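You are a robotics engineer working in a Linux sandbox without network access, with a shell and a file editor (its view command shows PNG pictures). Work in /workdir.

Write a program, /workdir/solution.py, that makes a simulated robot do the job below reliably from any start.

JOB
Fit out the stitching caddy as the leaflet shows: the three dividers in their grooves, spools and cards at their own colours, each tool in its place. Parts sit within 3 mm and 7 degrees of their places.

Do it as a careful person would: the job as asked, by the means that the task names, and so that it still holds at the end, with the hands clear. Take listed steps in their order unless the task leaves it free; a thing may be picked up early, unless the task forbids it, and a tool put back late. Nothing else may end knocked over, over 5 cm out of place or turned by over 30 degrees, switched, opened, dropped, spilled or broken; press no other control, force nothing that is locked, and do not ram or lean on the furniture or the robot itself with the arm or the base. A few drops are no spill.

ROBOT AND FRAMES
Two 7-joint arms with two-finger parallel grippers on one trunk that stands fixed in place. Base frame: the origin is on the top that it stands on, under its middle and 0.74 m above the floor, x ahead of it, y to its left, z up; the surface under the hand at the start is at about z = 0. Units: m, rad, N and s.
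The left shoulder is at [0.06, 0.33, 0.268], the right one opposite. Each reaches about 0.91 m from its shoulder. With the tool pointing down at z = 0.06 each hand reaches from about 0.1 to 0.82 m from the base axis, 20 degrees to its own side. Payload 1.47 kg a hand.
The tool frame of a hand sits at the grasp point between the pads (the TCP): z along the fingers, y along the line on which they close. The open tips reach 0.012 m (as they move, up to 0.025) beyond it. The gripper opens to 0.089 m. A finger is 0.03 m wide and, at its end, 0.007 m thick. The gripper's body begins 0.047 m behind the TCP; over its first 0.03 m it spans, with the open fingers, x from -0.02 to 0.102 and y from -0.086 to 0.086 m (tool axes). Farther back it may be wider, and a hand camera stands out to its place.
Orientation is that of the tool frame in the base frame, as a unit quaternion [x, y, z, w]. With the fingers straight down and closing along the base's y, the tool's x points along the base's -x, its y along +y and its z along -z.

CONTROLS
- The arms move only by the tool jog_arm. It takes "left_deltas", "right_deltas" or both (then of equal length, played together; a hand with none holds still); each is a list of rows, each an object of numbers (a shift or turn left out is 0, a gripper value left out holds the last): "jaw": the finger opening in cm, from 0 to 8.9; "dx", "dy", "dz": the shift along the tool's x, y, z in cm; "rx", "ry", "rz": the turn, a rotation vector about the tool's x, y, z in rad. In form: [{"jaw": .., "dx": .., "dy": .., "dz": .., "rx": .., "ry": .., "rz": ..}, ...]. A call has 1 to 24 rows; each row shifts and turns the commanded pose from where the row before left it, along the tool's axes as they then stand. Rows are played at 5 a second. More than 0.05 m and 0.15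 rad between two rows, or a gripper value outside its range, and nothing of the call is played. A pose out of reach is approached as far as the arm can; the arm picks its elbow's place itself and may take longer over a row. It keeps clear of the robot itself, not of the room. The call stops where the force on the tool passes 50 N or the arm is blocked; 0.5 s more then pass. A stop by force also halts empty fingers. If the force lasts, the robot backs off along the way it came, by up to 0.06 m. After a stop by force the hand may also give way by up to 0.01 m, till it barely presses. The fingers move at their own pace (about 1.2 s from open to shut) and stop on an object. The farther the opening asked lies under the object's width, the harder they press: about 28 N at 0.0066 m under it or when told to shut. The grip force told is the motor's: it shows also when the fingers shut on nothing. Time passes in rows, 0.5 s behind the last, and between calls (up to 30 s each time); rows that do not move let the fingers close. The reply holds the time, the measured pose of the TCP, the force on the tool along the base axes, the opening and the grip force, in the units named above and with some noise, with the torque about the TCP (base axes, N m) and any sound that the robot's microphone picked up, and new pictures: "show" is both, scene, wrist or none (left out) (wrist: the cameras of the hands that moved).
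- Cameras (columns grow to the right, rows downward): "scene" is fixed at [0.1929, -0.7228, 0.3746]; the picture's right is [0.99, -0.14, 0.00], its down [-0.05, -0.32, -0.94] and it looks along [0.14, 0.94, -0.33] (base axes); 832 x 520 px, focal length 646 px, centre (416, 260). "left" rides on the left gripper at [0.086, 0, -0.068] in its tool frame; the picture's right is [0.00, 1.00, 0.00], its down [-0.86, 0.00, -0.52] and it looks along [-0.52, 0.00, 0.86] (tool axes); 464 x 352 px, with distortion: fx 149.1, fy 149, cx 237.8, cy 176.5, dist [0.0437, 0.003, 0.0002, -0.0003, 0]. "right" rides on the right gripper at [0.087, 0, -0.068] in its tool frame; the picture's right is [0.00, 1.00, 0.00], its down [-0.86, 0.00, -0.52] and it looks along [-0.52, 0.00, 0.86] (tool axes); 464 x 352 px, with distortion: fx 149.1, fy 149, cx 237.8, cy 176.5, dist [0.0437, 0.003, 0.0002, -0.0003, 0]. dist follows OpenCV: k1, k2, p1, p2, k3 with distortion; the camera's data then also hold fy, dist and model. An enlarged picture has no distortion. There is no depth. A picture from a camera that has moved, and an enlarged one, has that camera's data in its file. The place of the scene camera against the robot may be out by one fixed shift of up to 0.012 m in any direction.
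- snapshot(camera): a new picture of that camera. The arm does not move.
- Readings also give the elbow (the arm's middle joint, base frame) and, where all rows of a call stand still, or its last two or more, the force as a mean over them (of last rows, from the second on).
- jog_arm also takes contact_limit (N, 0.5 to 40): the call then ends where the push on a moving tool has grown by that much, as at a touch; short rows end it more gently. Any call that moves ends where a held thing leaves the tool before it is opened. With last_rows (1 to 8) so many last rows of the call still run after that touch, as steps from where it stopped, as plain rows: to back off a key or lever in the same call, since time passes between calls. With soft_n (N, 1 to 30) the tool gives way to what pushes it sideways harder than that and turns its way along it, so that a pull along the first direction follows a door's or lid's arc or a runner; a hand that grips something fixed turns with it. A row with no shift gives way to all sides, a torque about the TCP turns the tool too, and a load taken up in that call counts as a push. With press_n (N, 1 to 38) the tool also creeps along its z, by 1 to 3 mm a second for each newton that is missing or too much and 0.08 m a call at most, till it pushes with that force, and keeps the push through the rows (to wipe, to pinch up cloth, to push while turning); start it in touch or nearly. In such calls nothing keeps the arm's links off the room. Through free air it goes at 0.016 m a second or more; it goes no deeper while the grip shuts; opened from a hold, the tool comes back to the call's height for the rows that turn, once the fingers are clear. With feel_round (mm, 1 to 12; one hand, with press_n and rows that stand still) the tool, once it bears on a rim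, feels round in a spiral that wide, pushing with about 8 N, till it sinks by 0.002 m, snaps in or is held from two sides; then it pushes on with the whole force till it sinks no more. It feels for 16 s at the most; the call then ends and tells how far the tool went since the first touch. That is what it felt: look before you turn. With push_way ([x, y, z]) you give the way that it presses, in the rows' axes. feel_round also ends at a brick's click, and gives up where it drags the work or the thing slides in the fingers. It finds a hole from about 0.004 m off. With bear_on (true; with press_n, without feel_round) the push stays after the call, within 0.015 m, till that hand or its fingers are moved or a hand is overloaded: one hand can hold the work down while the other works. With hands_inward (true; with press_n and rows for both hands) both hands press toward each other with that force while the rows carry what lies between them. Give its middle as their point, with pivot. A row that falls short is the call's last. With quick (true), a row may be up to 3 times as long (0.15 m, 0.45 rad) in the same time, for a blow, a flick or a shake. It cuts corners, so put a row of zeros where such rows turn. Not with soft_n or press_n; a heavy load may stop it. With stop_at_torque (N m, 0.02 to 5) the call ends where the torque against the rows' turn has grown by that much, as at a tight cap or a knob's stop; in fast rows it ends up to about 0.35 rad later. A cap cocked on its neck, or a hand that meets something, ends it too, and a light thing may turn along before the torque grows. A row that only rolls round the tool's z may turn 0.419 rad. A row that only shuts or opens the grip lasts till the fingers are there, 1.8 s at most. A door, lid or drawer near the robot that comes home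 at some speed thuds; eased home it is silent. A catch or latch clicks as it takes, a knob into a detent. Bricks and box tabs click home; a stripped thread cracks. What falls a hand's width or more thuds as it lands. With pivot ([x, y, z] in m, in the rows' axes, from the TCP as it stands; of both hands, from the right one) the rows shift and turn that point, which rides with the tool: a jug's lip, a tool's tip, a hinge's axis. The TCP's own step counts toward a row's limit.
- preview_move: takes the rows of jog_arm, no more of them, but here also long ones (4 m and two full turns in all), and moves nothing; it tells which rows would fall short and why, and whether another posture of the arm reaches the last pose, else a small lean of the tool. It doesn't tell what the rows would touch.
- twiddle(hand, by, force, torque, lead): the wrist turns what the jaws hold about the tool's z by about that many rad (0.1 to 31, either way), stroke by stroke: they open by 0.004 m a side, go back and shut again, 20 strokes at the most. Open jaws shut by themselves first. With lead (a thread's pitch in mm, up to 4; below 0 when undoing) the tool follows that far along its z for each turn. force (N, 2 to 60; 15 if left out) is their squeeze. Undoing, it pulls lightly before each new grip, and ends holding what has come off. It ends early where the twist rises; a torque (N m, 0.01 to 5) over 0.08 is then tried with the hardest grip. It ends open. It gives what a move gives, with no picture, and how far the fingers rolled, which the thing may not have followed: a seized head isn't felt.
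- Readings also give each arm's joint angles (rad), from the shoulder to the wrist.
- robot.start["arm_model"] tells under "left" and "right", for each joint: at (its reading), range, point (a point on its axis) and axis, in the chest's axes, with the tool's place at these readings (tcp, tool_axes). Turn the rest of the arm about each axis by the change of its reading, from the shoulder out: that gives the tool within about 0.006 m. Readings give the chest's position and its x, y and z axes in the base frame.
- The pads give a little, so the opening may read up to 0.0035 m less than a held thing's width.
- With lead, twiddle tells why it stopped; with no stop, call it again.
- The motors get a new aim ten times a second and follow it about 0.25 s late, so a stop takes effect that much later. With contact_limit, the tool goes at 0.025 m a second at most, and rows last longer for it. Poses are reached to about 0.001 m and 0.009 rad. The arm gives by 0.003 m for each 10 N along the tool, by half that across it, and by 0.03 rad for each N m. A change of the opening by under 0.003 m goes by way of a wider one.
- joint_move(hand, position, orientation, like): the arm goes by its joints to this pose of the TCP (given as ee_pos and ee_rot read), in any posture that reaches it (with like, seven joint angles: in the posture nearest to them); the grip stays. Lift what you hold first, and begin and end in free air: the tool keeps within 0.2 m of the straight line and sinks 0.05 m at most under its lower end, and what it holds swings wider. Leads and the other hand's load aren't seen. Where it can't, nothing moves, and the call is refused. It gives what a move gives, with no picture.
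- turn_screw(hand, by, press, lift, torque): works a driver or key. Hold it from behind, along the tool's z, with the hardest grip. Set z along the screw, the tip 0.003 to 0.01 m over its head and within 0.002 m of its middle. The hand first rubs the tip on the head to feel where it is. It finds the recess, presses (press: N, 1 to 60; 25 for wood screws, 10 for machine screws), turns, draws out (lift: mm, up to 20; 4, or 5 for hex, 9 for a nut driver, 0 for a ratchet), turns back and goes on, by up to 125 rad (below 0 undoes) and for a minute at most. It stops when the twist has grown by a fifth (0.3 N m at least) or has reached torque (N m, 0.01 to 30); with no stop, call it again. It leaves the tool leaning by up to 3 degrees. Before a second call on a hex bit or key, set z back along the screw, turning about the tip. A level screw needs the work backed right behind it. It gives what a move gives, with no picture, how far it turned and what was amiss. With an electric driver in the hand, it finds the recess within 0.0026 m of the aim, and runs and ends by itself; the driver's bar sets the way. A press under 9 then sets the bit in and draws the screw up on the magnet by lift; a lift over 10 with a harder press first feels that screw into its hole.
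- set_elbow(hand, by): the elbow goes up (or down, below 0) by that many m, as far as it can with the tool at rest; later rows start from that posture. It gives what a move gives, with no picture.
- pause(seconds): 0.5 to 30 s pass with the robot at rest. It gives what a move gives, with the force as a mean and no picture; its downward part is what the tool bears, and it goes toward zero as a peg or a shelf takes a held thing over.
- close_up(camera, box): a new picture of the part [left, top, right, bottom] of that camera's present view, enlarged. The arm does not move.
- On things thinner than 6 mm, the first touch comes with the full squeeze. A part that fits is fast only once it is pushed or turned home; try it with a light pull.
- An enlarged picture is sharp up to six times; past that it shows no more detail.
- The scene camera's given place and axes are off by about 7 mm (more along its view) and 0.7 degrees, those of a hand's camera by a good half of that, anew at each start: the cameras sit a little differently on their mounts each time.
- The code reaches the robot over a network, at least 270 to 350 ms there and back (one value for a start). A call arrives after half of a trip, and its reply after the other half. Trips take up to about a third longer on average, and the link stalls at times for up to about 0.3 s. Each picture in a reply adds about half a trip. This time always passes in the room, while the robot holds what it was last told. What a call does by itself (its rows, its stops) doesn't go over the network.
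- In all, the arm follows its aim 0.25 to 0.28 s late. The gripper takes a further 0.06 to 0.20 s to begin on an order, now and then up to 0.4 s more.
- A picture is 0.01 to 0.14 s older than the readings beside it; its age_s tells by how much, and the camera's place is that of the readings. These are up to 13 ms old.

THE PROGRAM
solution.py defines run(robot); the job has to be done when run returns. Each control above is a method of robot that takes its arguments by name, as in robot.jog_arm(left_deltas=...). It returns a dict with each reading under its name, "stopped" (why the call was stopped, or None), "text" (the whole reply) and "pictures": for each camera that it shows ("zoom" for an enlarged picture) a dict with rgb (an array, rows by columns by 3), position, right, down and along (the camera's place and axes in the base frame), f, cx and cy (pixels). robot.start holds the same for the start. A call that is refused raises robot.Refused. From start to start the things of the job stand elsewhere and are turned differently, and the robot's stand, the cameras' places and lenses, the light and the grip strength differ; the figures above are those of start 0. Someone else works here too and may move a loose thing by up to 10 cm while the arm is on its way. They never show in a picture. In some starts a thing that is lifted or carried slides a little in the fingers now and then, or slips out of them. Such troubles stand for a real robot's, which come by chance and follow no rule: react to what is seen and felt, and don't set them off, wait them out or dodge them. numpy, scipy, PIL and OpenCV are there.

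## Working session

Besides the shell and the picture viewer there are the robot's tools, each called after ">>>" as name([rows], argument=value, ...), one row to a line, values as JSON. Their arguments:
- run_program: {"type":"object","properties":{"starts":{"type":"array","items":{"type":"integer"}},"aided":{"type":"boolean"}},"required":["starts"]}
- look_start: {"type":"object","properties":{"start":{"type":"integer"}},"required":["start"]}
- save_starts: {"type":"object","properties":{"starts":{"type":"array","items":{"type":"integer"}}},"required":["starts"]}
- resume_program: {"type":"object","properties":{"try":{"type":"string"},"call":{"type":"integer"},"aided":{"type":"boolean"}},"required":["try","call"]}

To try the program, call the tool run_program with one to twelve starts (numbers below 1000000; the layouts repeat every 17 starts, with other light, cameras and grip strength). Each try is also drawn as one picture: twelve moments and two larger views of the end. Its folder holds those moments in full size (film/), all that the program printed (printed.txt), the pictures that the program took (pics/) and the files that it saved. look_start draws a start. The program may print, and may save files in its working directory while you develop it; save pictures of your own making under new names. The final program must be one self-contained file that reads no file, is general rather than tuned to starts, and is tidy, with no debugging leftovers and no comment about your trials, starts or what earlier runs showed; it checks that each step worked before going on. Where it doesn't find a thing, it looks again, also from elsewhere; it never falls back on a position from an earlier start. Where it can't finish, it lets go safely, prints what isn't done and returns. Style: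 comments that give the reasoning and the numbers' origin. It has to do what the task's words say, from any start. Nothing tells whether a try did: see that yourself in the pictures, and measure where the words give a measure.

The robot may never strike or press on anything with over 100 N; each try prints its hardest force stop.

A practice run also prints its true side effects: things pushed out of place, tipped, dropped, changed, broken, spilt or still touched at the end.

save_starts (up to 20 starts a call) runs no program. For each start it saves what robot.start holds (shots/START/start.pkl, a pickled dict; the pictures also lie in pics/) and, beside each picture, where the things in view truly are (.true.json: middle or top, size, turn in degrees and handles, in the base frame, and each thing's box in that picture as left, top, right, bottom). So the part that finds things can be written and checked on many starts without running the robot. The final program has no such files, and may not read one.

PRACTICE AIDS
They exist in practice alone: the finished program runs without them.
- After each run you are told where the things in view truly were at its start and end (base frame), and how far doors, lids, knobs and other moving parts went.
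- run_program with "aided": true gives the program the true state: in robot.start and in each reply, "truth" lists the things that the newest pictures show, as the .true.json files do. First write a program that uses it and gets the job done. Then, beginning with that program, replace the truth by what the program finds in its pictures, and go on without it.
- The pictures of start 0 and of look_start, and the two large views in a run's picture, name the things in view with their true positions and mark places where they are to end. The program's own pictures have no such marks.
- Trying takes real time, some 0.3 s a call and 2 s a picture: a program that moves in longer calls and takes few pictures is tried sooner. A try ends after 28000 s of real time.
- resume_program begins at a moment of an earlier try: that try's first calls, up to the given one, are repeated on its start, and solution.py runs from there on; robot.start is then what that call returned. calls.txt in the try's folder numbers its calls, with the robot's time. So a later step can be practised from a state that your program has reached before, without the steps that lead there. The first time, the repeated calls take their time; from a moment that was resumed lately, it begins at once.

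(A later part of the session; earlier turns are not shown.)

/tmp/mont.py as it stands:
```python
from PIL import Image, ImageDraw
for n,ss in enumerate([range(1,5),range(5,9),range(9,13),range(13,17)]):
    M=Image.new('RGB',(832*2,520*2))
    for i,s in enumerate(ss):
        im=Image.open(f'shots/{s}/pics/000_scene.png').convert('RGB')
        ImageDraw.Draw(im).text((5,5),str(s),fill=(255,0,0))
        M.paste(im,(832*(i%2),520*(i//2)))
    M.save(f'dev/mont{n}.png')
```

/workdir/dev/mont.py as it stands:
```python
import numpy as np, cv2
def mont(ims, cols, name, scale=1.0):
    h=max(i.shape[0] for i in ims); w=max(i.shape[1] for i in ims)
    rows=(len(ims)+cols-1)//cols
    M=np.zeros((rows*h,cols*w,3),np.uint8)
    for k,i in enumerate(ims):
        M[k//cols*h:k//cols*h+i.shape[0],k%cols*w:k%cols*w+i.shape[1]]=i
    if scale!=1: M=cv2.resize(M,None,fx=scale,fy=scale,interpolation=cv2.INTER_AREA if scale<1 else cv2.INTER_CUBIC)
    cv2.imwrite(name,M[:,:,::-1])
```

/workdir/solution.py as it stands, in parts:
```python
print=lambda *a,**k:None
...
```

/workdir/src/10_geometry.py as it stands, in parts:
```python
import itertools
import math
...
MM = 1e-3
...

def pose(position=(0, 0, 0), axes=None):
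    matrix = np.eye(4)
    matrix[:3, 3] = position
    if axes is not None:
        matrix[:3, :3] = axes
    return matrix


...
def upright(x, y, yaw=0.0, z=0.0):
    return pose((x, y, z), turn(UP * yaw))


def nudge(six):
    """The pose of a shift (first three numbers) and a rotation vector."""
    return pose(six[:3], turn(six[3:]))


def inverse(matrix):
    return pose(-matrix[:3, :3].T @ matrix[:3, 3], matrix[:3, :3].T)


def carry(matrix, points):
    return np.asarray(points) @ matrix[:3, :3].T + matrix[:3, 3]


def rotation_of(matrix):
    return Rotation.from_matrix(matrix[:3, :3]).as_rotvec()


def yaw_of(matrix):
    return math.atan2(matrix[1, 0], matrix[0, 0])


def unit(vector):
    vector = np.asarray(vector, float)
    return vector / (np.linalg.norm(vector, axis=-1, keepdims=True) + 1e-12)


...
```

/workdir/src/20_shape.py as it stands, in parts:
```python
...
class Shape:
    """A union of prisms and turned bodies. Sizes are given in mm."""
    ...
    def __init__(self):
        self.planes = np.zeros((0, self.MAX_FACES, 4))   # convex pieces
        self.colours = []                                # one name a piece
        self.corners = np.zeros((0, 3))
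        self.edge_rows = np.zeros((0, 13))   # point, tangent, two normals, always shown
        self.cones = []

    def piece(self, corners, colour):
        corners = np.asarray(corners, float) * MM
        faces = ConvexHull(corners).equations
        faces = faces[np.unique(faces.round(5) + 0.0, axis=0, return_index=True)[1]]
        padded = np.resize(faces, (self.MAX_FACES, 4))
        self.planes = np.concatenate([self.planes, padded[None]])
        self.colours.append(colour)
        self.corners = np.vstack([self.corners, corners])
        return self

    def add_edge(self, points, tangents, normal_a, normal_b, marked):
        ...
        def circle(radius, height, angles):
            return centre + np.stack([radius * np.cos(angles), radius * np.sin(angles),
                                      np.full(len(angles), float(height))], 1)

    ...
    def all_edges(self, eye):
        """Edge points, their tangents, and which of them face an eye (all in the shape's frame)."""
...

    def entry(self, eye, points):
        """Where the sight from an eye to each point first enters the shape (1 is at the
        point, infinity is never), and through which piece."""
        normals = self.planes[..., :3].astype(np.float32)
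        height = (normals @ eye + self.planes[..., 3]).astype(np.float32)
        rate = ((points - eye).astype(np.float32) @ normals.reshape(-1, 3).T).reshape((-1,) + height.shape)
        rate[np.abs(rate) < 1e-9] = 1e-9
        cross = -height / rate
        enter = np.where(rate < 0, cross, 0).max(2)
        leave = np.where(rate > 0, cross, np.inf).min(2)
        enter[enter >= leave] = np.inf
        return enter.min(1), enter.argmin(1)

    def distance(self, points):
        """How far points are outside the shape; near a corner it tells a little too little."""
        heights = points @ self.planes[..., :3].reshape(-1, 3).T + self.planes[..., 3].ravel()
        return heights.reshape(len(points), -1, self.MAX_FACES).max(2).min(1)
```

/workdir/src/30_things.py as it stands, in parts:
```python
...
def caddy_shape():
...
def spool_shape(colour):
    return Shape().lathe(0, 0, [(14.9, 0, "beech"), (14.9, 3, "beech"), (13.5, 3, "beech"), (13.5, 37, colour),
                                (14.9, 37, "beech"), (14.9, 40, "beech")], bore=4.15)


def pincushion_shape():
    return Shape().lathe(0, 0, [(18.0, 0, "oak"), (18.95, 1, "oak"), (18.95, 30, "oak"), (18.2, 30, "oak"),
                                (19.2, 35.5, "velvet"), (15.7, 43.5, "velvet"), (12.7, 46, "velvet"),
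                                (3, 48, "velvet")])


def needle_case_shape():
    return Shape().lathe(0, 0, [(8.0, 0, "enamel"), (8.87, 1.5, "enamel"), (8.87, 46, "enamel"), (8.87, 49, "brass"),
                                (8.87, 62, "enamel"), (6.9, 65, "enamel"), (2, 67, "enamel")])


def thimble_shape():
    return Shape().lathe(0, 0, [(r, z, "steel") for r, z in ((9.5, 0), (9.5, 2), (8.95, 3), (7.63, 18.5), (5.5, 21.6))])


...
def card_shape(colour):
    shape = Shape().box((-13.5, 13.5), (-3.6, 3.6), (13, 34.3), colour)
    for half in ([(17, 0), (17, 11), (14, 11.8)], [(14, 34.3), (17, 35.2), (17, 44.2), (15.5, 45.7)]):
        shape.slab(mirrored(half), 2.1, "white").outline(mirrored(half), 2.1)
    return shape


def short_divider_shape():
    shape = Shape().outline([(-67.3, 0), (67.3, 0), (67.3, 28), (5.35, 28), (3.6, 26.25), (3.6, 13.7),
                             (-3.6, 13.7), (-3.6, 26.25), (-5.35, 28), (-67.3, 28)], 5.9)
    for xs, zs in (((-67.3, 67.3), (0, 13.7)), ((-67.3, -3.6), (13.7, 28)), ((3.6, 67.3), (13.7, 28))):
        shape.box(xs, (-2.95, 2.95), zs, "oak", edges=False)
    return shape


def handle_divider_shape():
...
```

View /workdir/dev/a.png

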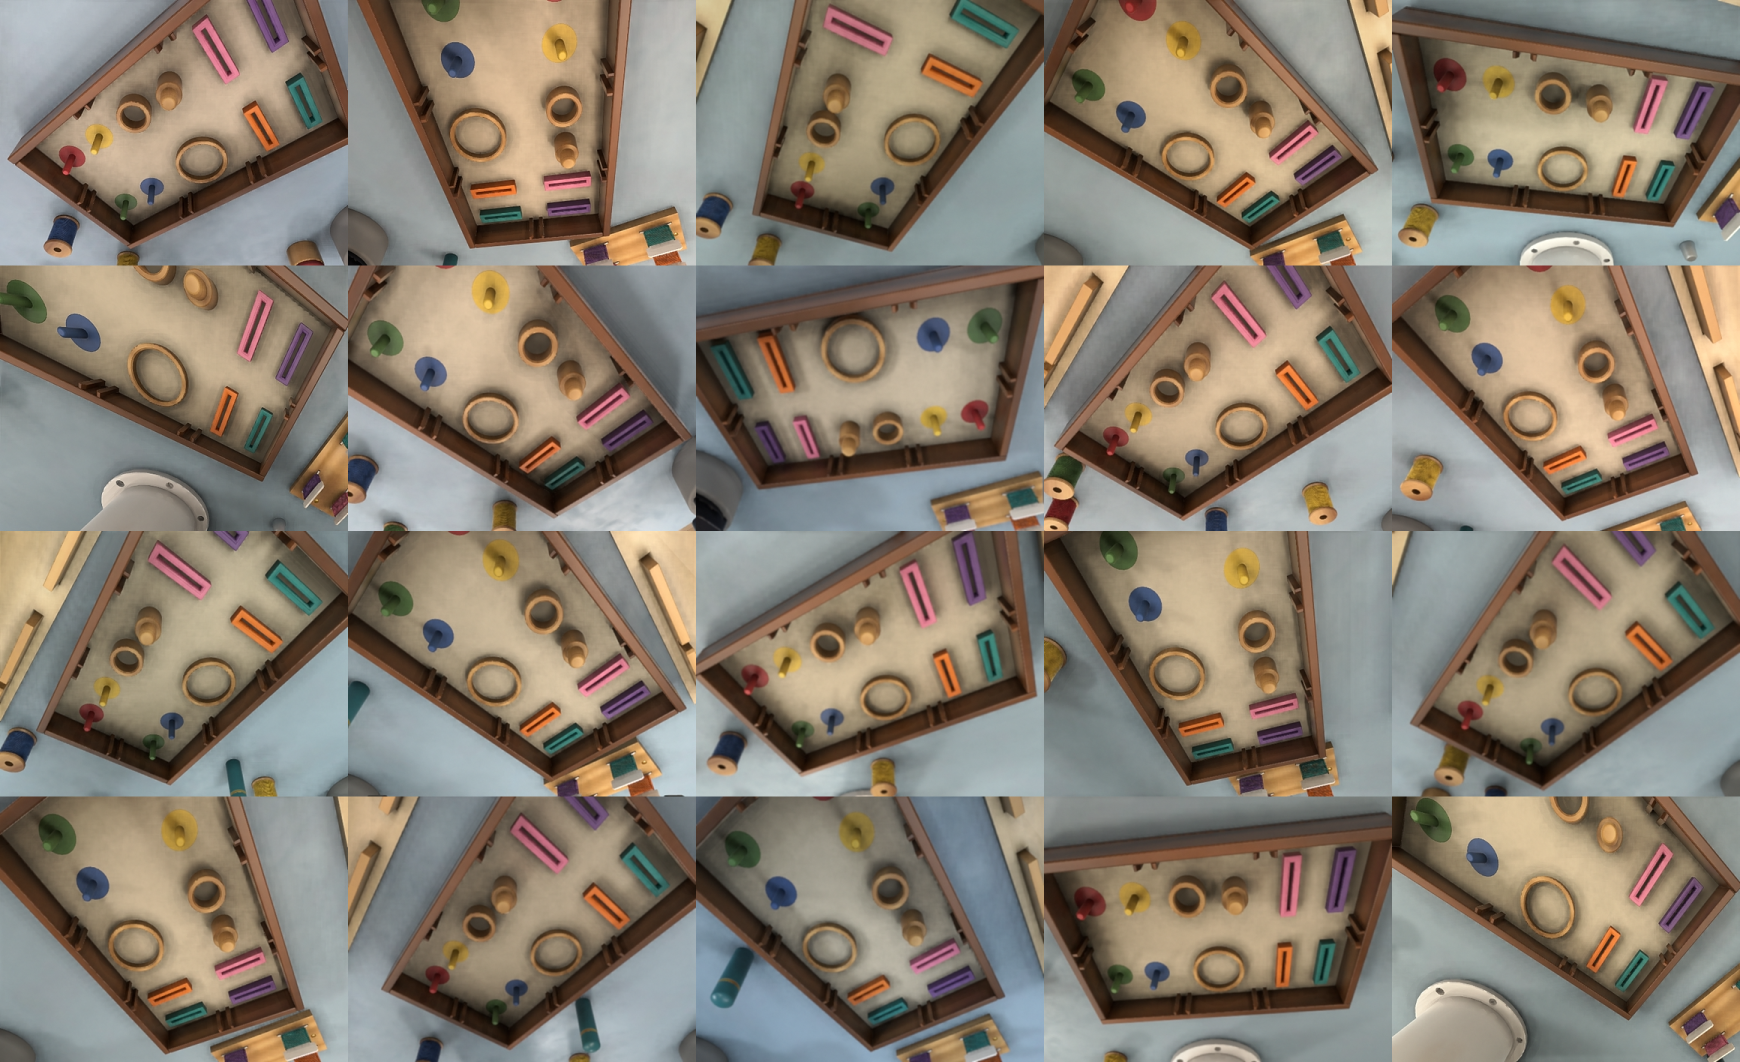

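```bash
cd /workdir && cat > src/40_views.py <<'E'


# ---------------------------------------------------------------------------
# Pictures, and fitting the edges of a shape to them.
# ---------------------------------------------------------------------------

class Body:
    """Something with a pose that pictures can tell: a thing, or a camera on its mount."""

    def __init__(self, shape=None, where=None):
        self.shape = shape
        self.pose = where


class View:
    """An enlarged picture (these have no distortion), with the fingers as they stood in it."""

    # Brightness and two colour differences: an edge may show in any of them.
    CHANNELS = np.array([[0.33, 0.34, 0.33], [1, -1, 0], [0.5, 0.5, -1]], np.float32)

    def __init__(self, picture, camera, fingers=None):
        left, _, right = np.linalg.svd(np.stack([picture[k] for k in ("right", "down", "along")], 1))
        self.told = pose(picture["position"], left @ right)
        self.camera = camera
        self.fingers = fingers
        self.focal = picture["f"]
        self.centre = np.array([picture["cx"], picture["cy"]]) - 0.5   # told from the pixel's corner
        self.rgb = np.asarray(picture["rgb"])
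        self.size = np.array(self.rgb.shape[1::-1])

    @property
    def pose(self):
        return self.told @ self.camera.pose

    @functools.cached_property
    def channels(self):
        return cv2.GaussianBlur(self.rgb.astype(np.float32), (0, 0), 0.7) @ self.CHANNELS.T

    def pixels(self, local):
        """The pixels of points in the camera's frame, and which of them are in the picture."""
        depth = np.maximum(local[..., 2:], 0.01)
        pixels = local[..., :2] / depth * self.focal + self.centre
        return pixels, (local[..., 2] > 0.01) & ((pixels > 3) & (pixels < self.size - 4)).all(-1)

    def project(self, points):
        return self.pixels(carry(inverse(self.pose), points))

    def hidden(self, points, bodies):
        """Which points lie behind the fingers or behind one of these bodies."""
        eye = self.pose[:3, 3]
        short_of_point = 1 - 0.6 * MM / np.linalg.norm(points - eye, axis=1)
        result = np.zeros(len(points), bool)
        for body in list(bodies) + ([self.fingers] if self.fingers else []):
            into = inverse(body.pose)
            result |= body.shape.entry(carry(into, eye), carry(into, points))[0] < short_of_point
        return result

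    def nearest_edges(self, pixels, normals, reach):
        """How far along each normal the best edge lies, in pixels, and its strength."""
        steps = np.arange(-reach - 1.5, reach + 1.51, 0.5)
        along = normals[:, ::-1] * (-1, 1)
        profile = 0
        for offset in (-1.5, 0, 1.5):
            at = (pixels[:, None] + normals[:, None] * steps[:, None] + along[:, None] * offset).astype(np.float32)
            profile = profile + cv2.remap(self.channels, at[..., 0], at[..., 1], cv2.INTER_LINEAR,
                                          borderMode=cv2.BORDER_REPLICATE) / 3
        slope = np.linalg.norm(profile[:, 2:] - profile[:, :-2], axis=2)
        before, middle, after, steps = slope[:, :-2], slope[:, 1:-1], slope[:, 2:], steps[2:-2]
        merit = np.where((middle >= after) & (middle > before), middle * np.exp(-0.72 * (steps / reach) ** 2), 0)
        best = merit.argmax(1)
        a, b, c = (m[np.arange(len(best)), best] for m in (before, middle, after))
        return steps[best] + 0.25 * (a - c) / np.minimum(a - 2 * b + c, -1e-6), b * (merit.max(1) > 0)


def edge_terms(view, body, others, reach):
    """For each edge point in sight: the miss in pixels, a weight, and how the miss changes
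    with the poses of the body and of the camera."""
    to_camera = inverse(view.pose) @ body.pose
    points, tangents, shown = body.shape.all_edges(inverse(to_camera)[:3, 3])
    local = carry(to_camera, points)
    pixels, inside = view.pixels(local)
    keep = np.flatnonzero(shown & inside)
    keep = keep[~view.hidden(carry(body.pose, points[keep]), {body, *others})]
    if not len(keep):
        return np.zeros(0), np.zeros(0), np.zeros((0, 6)), np.zeros((0, 6))
    points, local, pixels = points[keep], local[keep], pixels[keep]
    along = unit(view.pixels(local + tangents[keep] @ to_camera[:3, :3].T * 1e-4)[0] - pixels)
    normals = along[:, ::-1] * (-1, 1)
    miss, strength = view.nearest_edges(pixels, normals, max(1.5, reach * view.focal / np.median(local[:, 2])))
    depth = local[:, 2:]
    rate = np.hstack([normals, -(normals * local[:, :2]).sum(1, keepdims=True) / depth]) * view.focal / depth
    own = rate @ to_camera[:3, :3]
    # Grain alone makes slopes of up to some 4 grey levels a pixel; 20 is a plain edge.
    weight = np.where(strength > 4, np.minimum(strength / 20, 1), 0)
    return miss, weight, np.hstack([own, np.cross(points, own)]), -np.hstack([rate, np.cross(local, rate)])


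def fit(views, bodies, doubts, reaches, others=()):
    """Move bodies and cameras till the edges of the bodies lie on those in the pictures.

    doubts gives, for all that may move, how far it may be off: three shifts and three
    turns in its own axes. reaches (mm) tell how far to look for an edge, round by round.
    Returns the share of the edge points in sight that have met their edge."""
    movers = list(doubts)
    stiffness = 1 / np.maximum(np.concatenate([doubts[m] for m in movers]), 1e-7) ** 2
    total = np.zeros(len(stiffness))
    for reach in reaches:
        misses, weights, rates = [], [], []
        for view, body in itertools.product(views, bodies):
            miss, weight, by_body, by_camera = edge_terms(view, body, [*bodies, *others], reach * MM)
            misses.append(miss)
            weights.append(weight)
            rates.append(np.hstack([by_body * (m is body) + by_camera * (m is view.camera) for m in movers]))
        miss, weight, rate = np.concatenate(misses), np.concatenate(weights), np.vstack(rates)
        if np.count_nonzero(weight) < 8:
            return 0.0
        step = np.zeros(len(total))
        for _ in range(10):
            left = miss - rate @ step
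            spread = max(0.3, 1.5 * np.median(np.abs(left[weight > 0])))
            # Neighbouring points err alike, so each counts as if it were good to 3 spreads.
            trust = weight / (1 + (left / spread) ** 2) / (3 * spread) ** 2
            step = np.linalg.solve((rate.T * trust) @ rate + np.diag(stiffness),
                                   (rate.T * trust) @ miss - stiffness * total)
        total += step
        for mover, six in zip(movers, step.reshape(-1, 6)):
            mover.pose = mover.pose @ nudge(six)
    return float(np.mean((weight > 0) & (np.abs(miss - rate @ step) < 1.2)))
E
sed -i 's/^import itertools/import functools\nimport itertools/' src/10_geometry.py
python3 - <<'E'
import re
s=open('/workdir/src/20_shape.py').read()
old=s[s.index('    def entry(self'):s.index('    def distance(self')]
new='''    def entry(self, eye, points):
        """Where the sight from an eye to each point first enters the shape (1 is at the
        point, infinity is never), and through which piece."""
        sights = (points - eye).astype(np.float32)
        # Only a sight that meets the ball round a piece can meet the piece.
        to_balls = (self.balls[:, :3] - eye).astype(np.float32)
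        nearest = unit(sights).astype(np.float32) @ to_balls.T
        rays, pieces = np.nonzero((to_balls ** 2).sum(1) - nearest ** 2 < self.balls[:, 3] ** 2)
        heights = (self.planes[..., :3] @ eye + self.planes[..., 3])[pieces]
        rates = np.einsum("nfk,nk->nf", self.planes[pieces, :, :3], sights[rays])
        cross = -heights / np.where(np.abs(rates) < 1e-9, 1e-9, rates)
        enter = np.where(rates <= -1e-9, cross, 0).max(1)
        met = enter < np.where(rates > -1e-9, cross, np.inf).min(1)
        table = np.full(nearest.shape, np.inf, np.float32)
        table[rays[met], pieces[met]] = enter[met]
        return table.min(1), table.argmin(1)

'''
s=s.replace(old,new)
s=s.replace('''        self.corners = np.zeros((0, 3))
''','''        self.balls = np.zeros((0, 4))                    # and a ball round it
        self.corners = np.zeros((0, 3))
''')
s=s.replace('''        self.colours.append(colour)
''','''        self.colours.append(colour)
        middle = (corners.min(0) + corners.max(0)) / 2
        self.balls = np.vstack([self.balls, [*middle, np.linalg.norm(corners - middle, axis=1).max()]])
''')
open('/workdir/src/20_shape.py','w').write(s)
E
cat > dev/lib.py <<'E'
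import pickle,glob,json,sys,re,time,os
for f in sorted(glob.glob('/workdir/src/*.py')): exec(compile(open(f).read(),f,'exec'))
from mont import mont
def draw(v,bodies,others=(),scale=2,col=(0,255,255),im=None):
    if im is None: im=cv2.resize(v.rgb,None,fx=scale,fy=scale,interpolation=cv2.INTER_CUBIC)
    for b in bodies:
        P,_,sh=b.shape.all_edges(carry(inverse(b.pose),v.pose[:3,3])); P=carry(b.pose,P[sh]); px,ins=v.project(P)
        k=np.flatnonzero(ins); k=k[~v.hidden(P[k],{*bodies,*others})]
        for u in px[k]: cv2.circle(im,tuple(np.round(((u+0.5)*scale-0.5)*8).astype(int)),6,col,-1,cv2.LINE_AA,3)
    return im
E
cat > dev/cal1.py <<'E'
from lib import *
cs=caddy_shape(); out={}
for d in sorted(glob.glob('runs/00[89]_*')):
    L=pickle.load(open(d+'/data.pkl','rb'))
    tr=[t for t in L[0]['st']['truth'] if t['name']=='stitching caddy'][0]
    for h in ('left','right'):
        cam=Body(None,np.eye(4)); vs=[View(e['pic'],cam) for e in L if e['tag']=='caddy' and e['cam']==h]
        c=Body(cs,upright(*tr['centre'][:2],np.radians(tr['yaw']))); t=time.time()
        q=fit(vs,[c],{c:[.01,.01,0,0,0,.05],cam:[.005]*3+[.01]*3},[6,5,4,3,2,1.5,1,.7,.7])
        tool=cam.pose
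        print(d[9:],h,round(q,2),'caddy err',np.round((c.pose[:2,3]-tr['centre'][:2])*1000,1),round(np.degrees(yaw_of(c.pose))-tr['yaw'],2),'mount',np.round(cam.pose[:3,3]*1000,1),np.round(rotation_of(cam.pose)*1000,1),round(time.time()-t,2))
        out[d,h]=(cam.pose,c.pose)
pickle.dump(out,open('dev/cal.pkl','wb'))
E
python3 dev/cal1.py
```

```text
start1 left 0.93 caddy err [-1.  -0.3] 0.22 mount [-1.5 -1.4 -1.8] [-5.  -8.7  2.9] 1.13
start1 right 0.92 caddy err [-0.5  0.3] 1.37 mount [-0.2 -1.4  2.7] [ -9.8   9.7 -14.9] 1.27
start4 left 0.89 caddy err [ 0.1 -1.3] -0.53 mount [-0.1  2.6  7.9] [ -2.1 -10.8   2.1] 1.44
start4 right 0.92 caddy err [-0.2 -0.8] 0.19 mount [ 1.6 -0.6 -0.7] [-10.1   5.2  -0.1] 1.32
start6 left 0.91 caddy err [-0.7 -0.6] 0.69 mount [-0.8 -2.5 -4.3] [ -4.1   0.3 -10.4] 1.29
start6 right 0.95 caddy err [-2.6 -0.2] 0.75 mount [-2.4  0.8 -1. ] [-3.3  7.2 -1.9] 1.27
start9 left 0.52 caddy err [ 1.5 -0.9] 0.23 mount [ 2.4  0.1 11.8] [ 2.3 -1.6 -3.2] 1.43
start9 right 0.89 caddy err [ 0.3 -0.5] 0.36 mount [ 4.9 -1.   2.3] [-14.1   4.3   3.4] 1.43
start12 left 0.92 caddy err [-0.5 -0.9] -1.25 mount [ 3.7 -4.4 -0.7] [-5.7 -7.2 18. ] 1.42
start12 right 0.91 caddy err [-0.7 -0.4] 0.4 mount [-1.1 -1.  -0.2] [-1.3  2.6 -7.6] 1.45
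start14 left 0.91 caddy err [0.7 0.9] 0.55 mount [-0.9  0.1 -0.9] [-2.9 -0.  -3. ] 1.27
start14 right 0.9 caddy err [0.9 0.3] -0.03 mount [0.9 3.3 7.8] [ -0.4 -12.8   7.7] 1.06
start15 left 0.89 caddy err [-1.1 -1. ] -0.44 mount [ 2.6 -3.3 -3.5] [-1.  -6.1  9.2] 1.49
start15 right 0.91 caddy err [-1.4 -0.4] -0.0 mount [-1.1 -0.8  5.2] [-3.6  3.   1.3] 1.6
start2 left 0.87 caddy err [ 0.6 -1.4] 0.35 mount [ 0.1 -7.8  3. ] [-5.6  5.9 -4.1] 1.63
start2 right 0.92 caddy err [-0.1 -1.2] -0.24 mount [-0.7 -2.9  8.6] [-2.2 -1.8 13.1] 1.6
start3 left 0.88 caddy err [0.1 1.3] 0.1 mount [-2.9 -0.5 -6.4] [-3.   0.9  0.1] 1.52
start3 right 0.87 caddy err [0.6 0.7] -0.77 mount [ 5.  -0.6  2.5] [-1.7 -4.8 10.5] 1.54
start5 left 0.89 caddy err [-1.3  0.3] 0.24 mount [ 3.8 -3.   0.8] [ 7.1 -9.8  0. ] 1.44
start5 right 0.92 caddy err [-1.7  0.8] 0.85 mount [-0.8  1.7 -1. ] [ -5.1  -8.  -13.2] 1.3
```

```bash
cd /workdir && cat > dev/stat2.py <<'E'
from lib import *
cal=pickle.load(open('dev/cal.pkl','rb')); cs=caddy_shape()
def truth(d,L):
    T=[]
    s=int(d.split('start')[1]); alls=[t for e in L for t in e['st']['truth']]
    for f in glob.glob(f'shots/{s}/pics/*.true.json'):
        j=json.load(open(f)); alls+=j if isinstance(j,list) else j['things']
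    for t in alls:
        if not any(u['name']==t['name'] and np.hypot(*(np.array(u['centre'][:2])-t['centre'][:2]))<.005 for u in T): T.append(t)
    return T
SH={'silk spool':spool_shape('thread'),'floss card':card_shape('floss'),'barrel pincushion':pincushion_shape(),'needle case':needle_case_shape(),'steel thimble':thimble_shape(),'handle divider':handle_divider_shape(),'short divider':short_divider_shape()}
fing=Shape()
for s in (-1,1): fing.box((-19,19),(s*40,s*95),(-60,17),'k')
fing.box((-30,32),(-95,95),(-100,-20),'k')
NOM=pose((.0865,0,-.068),np.array([[0,1,0],[-.8556,0,-.5176],[-.5176,0,.8556]]).T)
if __name__=='__main__':
  rows=[]; TR={}
  for d in sorted(glob.glob('runs/00[89]_*')):
    L=pickle.load(open(d+'/data.pkl','rb')); T=truth(d,L); TR[d]=T
    for h in ('left','right'):
        if d.endswith('start9') and h=='left': continue
        cam=Body(None,cal[d,h][0]); bodies=[Body(cs,cal[d,h][1])]+[Body(SH[t['name']],upright(*t['centre'][:2],np.radians(t['yaw']))) for t in T if t['name'] in SH]
        for k,e in enumerate(L):
            if e['cam']!=h or e['tag']=='fing': continue
            v=View(e['pic'],cam); v.fingers=Body(fing,v.told@inverse(NOM))
            u=np.stack(np.meshgrid(np.arange(0,464,2),np.arange(0,354,2)),-1).reshape(-1,2)
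            P=carry(v.pose,np.c_[(u-v.centre)/v.focal,np.ones(len(u))]); eye=v.pose[:3,3]
            tt=-eye[2]/np.minimum(P[:,2]-eye[2],-1e-6); G=eye+(P-eye)*tt[:,None]
            rk=[t for t in T if t['name']=='handle divider'][0]['centre']; G=G-[rk[0]-.476,rk[1]-.03,0]
            best=tt.copy(); lab=np.where((G[:,0]>.12)&(G[:,0]<.41)&(abs(G[:,1]-.05)<.3),'table','none').astype(object)
            lab[(abs(G[:,0]-.295)<.075)&(abs(G[:,1]+.18)<.05)]='none'
            lab[(abs(G[:,0]-.453)<.015)&(abs(G[:,1]-.03)<.15)]='rack'; lab[(abs(G[:,0]-.295)<.012)&(abs(G[:,1]+.18)<.025)]='cardrack'
            for i,b in enumerate(bodies+[v.fingers]):
                t,p=b.shape.entry(carry(inverse(b.pose),eye),carry(inverse(b.pose),P)); m=t<best; best[m]=t[m]
                nm=np.array([c+(f'#{i}' if c in('thread','floss') else '' if i else '*') for c in b.shape.colours],object); lab[m]=nm[p[m]]
            lab=lab.reshape(177,232); im=cv2.GaussianBlur(v.rgb.astype(np.float32),(0,0),1)[::2,::2]
            for c in set(lab.ravel())-{'none','k'}:
                m=cv2.erode((lab==c).astype(np.uint8),np.ones((2,2) if c in('white',) else (3,3),np.uint8))>0
                if m.sum()>3: px=im[m]; rows.append((d,h,k,e['tag'],c,px[np.random.permutation(len(px))[:200]]))
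  pickle.dump(rows,open('dev/colours.pkl','wb')); pickle.dump(TR,open('dev/truth.pkl','wb'))
E
time python3 dev/stat2.py; cat > dev/stat3.py <<'E'
from lib import *
rows=pickle.load(open('dev/colours.pkl','rb'))
def feat(p): l=np.log(p+8); return np.stack([l[...,0]-l[...,1],l[...,2]-l[...,1],l.mean(-1)],-1)
tab={}
for d,h,k,tag,c,px in rows:
    if c=='table' and len(px)>100: tab.setdefault((d,h),{})[k]=np.median(feat(px),0)
for key,t in tab.items():
    a=np.array(list(t.values())); print(key[0][9:],key[1],len(a),np.median(a,0).round(2),a.std(0).round(3),a[:,2].min().round(2),a[:,2].max().round(2))
S={}
for d,h,k,tag,c,px in rows:
    if k not in tab[d,h]: continue
    ref=np.median(list(tab[d,h].values()),0); ref[2]=tab[d,h][k][2]
    f=feat(px)-ref
    if '#' in c:
        m=np.median(f,0); cen={'red':(1.3,-.1),'yellow':(.4,-1.2),'green':(-.2,-.6),'blue':(-.3,.5)} if 'thread' in c else {'teal':(-.7,-.1),'orange':(.9,-.9),'purple':(.5,.5),'pink':(.8,.1)}
        c=c.split('#')[0]+' '+min(cen,key=lambda n:np.hypot(*(m[:2]-cen[n])))
    S.setdefault(c,[]).append(f)
for c in sorted(S):
    a=np.vstack(S[c]); lo,md,hi=np.percentile(a,[10,50,90],axis=0); print(f'{c:14s}',len(a),md.round(2),((hi-lo)/2.56).round(2))
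pickle.dump(S,open('dev/S.pkl','wb'))
E
python3 dev/stat3.py
```

```text
start1 left 15 [-0.05  0.04  5.17] [0.006 0.004 0.072] 5.05 5.35
start1 right 11 [-0.01 -0.01  5.11] [0.006 0.003 0.082] 4.97 5.27
start4 left 15 [-0.09 -0.    5.1 ] [0.009 0.004 0.078] 4.98 5.23
start4 right 11 [-0.04 -0.03  5.16] [0.007 0.003 0.089] 5.09 5.4
start6 left 17 [-0.1   0.01  5.14] [0.005 0.003 0.079] 4.97 5.28
start6 right 5 [-0.06  0.    4.94] [0.004 0.002 0.077] 4.88 5.11
start9 right 11 [-0.09  0.06  5.13] [0.006 0.002 0.07 ] 4.99 5.25
start12 left 15 [-0.03  0.    5.25] [0.007 0.003 0.089] 5.15 5.45
start12 right 11 [-0.03  0.    5.17] [0.007 0.003 0.07 ] 5.04 5.3
start14 left 15 [-0.11  0.03  5.13] [0.006 0.002 0.071] 5.07 5.31
start14 right 11 [-0.08  0.02  5.11] [0.006 0.003 0.088] 5.02 5.32
start15 left 15 [-0.06  0.    5.23] [0.008 0.004 0.054] 5.15 5.37
start15 right 11 [-0.06 -0.    5.14] [0.008 0.002 0.124] 4.89 5.33
start2 left 15 [-0.08  0.01  5.17] [0.007 0.004 0.057] 5.04 5.26
start2 right 11 [-0.06  0.    5.14] [0.005 0.002 0.099] 4.93 5.34
start3 left 15 [-0.07  0.03  5.11] [0.006 0.003 0.083] 4.93 5.2
start3 right 11 [-0.15  0.11  5.04] [0.006 0.003 0.091] 4.89 5.21
start5 left 19 [-0.05 -0.01  5.05] [0.008 0.003 0.072] 4.94 5.23
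start5 right 7 [-0.05 -0.02  5.06] [0.007 0.002 0.064] 4.93 5.14
beech          13469 [ 0.31 -0.36 -0.13] [0.04 0.06 0.17]
blue*          11374 [-0.1   0.25 -0.65] [0.03 0.03 0.23]
cardrack       15357 [ 0.34 -0.46 -0.16] [0.03 0.05 0.13]
enamel         4857 [-0.39 -0.   -0.82] [0.13 0.02 0.29]
felt*          34633 [ 0.17 -0.2  -0.11] [0.01 0.01 0.23]
floss orange   1644 [ 0.54 -0.51 -0.7 ] [0.21 0.22 0.33]
floss pink     4377 [ 0.36 -0.12 -0.51] [0.21 0.21 0.34]
floss purple   1642 [ 0.36  0.28 -0.8 ] [0.11 0.28 0.28]
floss teal     1751 [-0.38 -0.11 -0.87] [0.33 0.13 0.29]
green*         9832 [-0.13 -0.46 -0.89] [0.03 0.06 0.27]
oak            19024 [ 0.31 -0.4  -0.2 ] [0.04 0.07 0.31]
oak*           19968 [ 0.36 -0.45 -0.49] [0.03 0.06 0.38]
orange*        13025 [ 0.65 -0.68 -0.4 ] [0.07 0.11 0.34]
pink*          15845 [ 0.59  0.1  -0.12] [0.07 0.03 0.32]
purple*        15380 [ 0.38  0.33 -0.6 ] [0.04 0.06 0.33]
rack           17214 [ 0.22 -0.28  0.03] [0.01 0.02 0.1 ]
red*           11052 [ 0.86 -0.07 -0.86] [0.12 0.02 0.28]
steel          2302 [ 0.05 -0.02 -0.15] [0.04 0.03 0.25]
table          48200 [-0. -0.  0.] [0.01 0.01 0.1 ]
teal*          12036 [-0.52 -0.1  -0.69] [0.12 0.02 0.33]
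thread blue    5570 [-0.16  0.31 -1.06] [0.08 0.08 0.18]
thread green   3329 [-0.19 -0.5  -0.98] [0.09 0.08 0.21]
thread red     3295 [ 1.03 -0.03 -1.11] [0.2  0.05 0.21]
thread yellow  5189 [ 0.3  -0.91 -0.64] [0.02 0.11 0.18]
velvet         4081 [ 0.88 -0.05 -0.59] [0.03 0.01 0.16]
walnut*        35071 [ 0.38 -0.29 -0.91] [0.08 0.11 0.37]
white          10809 [ 0.27 -0.14 -0.33] [0.19 0.18 0.35]
yellow*        13426 [ 0.27 -0.77 -0.27] [0.02 0.1  0.23]
real	1m28.311s
user	2m46.273s
sys	0m2.997s
```

```bash
cd /workdir && cat > dev/v2.py <<'E'
from lib import *
ims=[]
for d in sorted(glob.glob('runs/00[89]_*'))[:3]:
    L=pickle.load(open(d+'/data.pkl','rb'))
    ims+=[(255*(e['pic']['rgb']/255.)**0.6).astype(np.uint8) for e in L if e['tag']=='fing']
    print([(e['st'][e['cam']+'_opening'],round(e['pic']['f'])) for e in L if e['tag']=='fing'])
L=pickle.load(open('runs/006_start0/exp2.pkl','rb'))
ims+=[(255*(e['pic']['rgb']/255.)**0.6).astype(np.uint8) for e in L if e['tag']=='fing'][:4]
mont(ims,4,'dev/a.png',0.9)
print(L[0]['pic']['rgb'][::80,::100].reshape(-1,3)[:8].tolist())
E
python3 dev/v2.py
```

```text
[(0.0885, 353), (0.0197, 696), (0.0888, 353), (0.0199, 696)]
[(0.0888, 353), (0.0201, 696), (0.0886, 353), (0.0196, 696)]
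[(0.0887, 353), (0.0195, 696), (0.0887, 353), (0.0193, 696)]
[[149, 163, 168], [144, 160, 166], [141, 155, 162], [127, 139, 146], [144, 107, 81], [26, 17, 10], [72, 61, 46], [123, 111, 89]]
```

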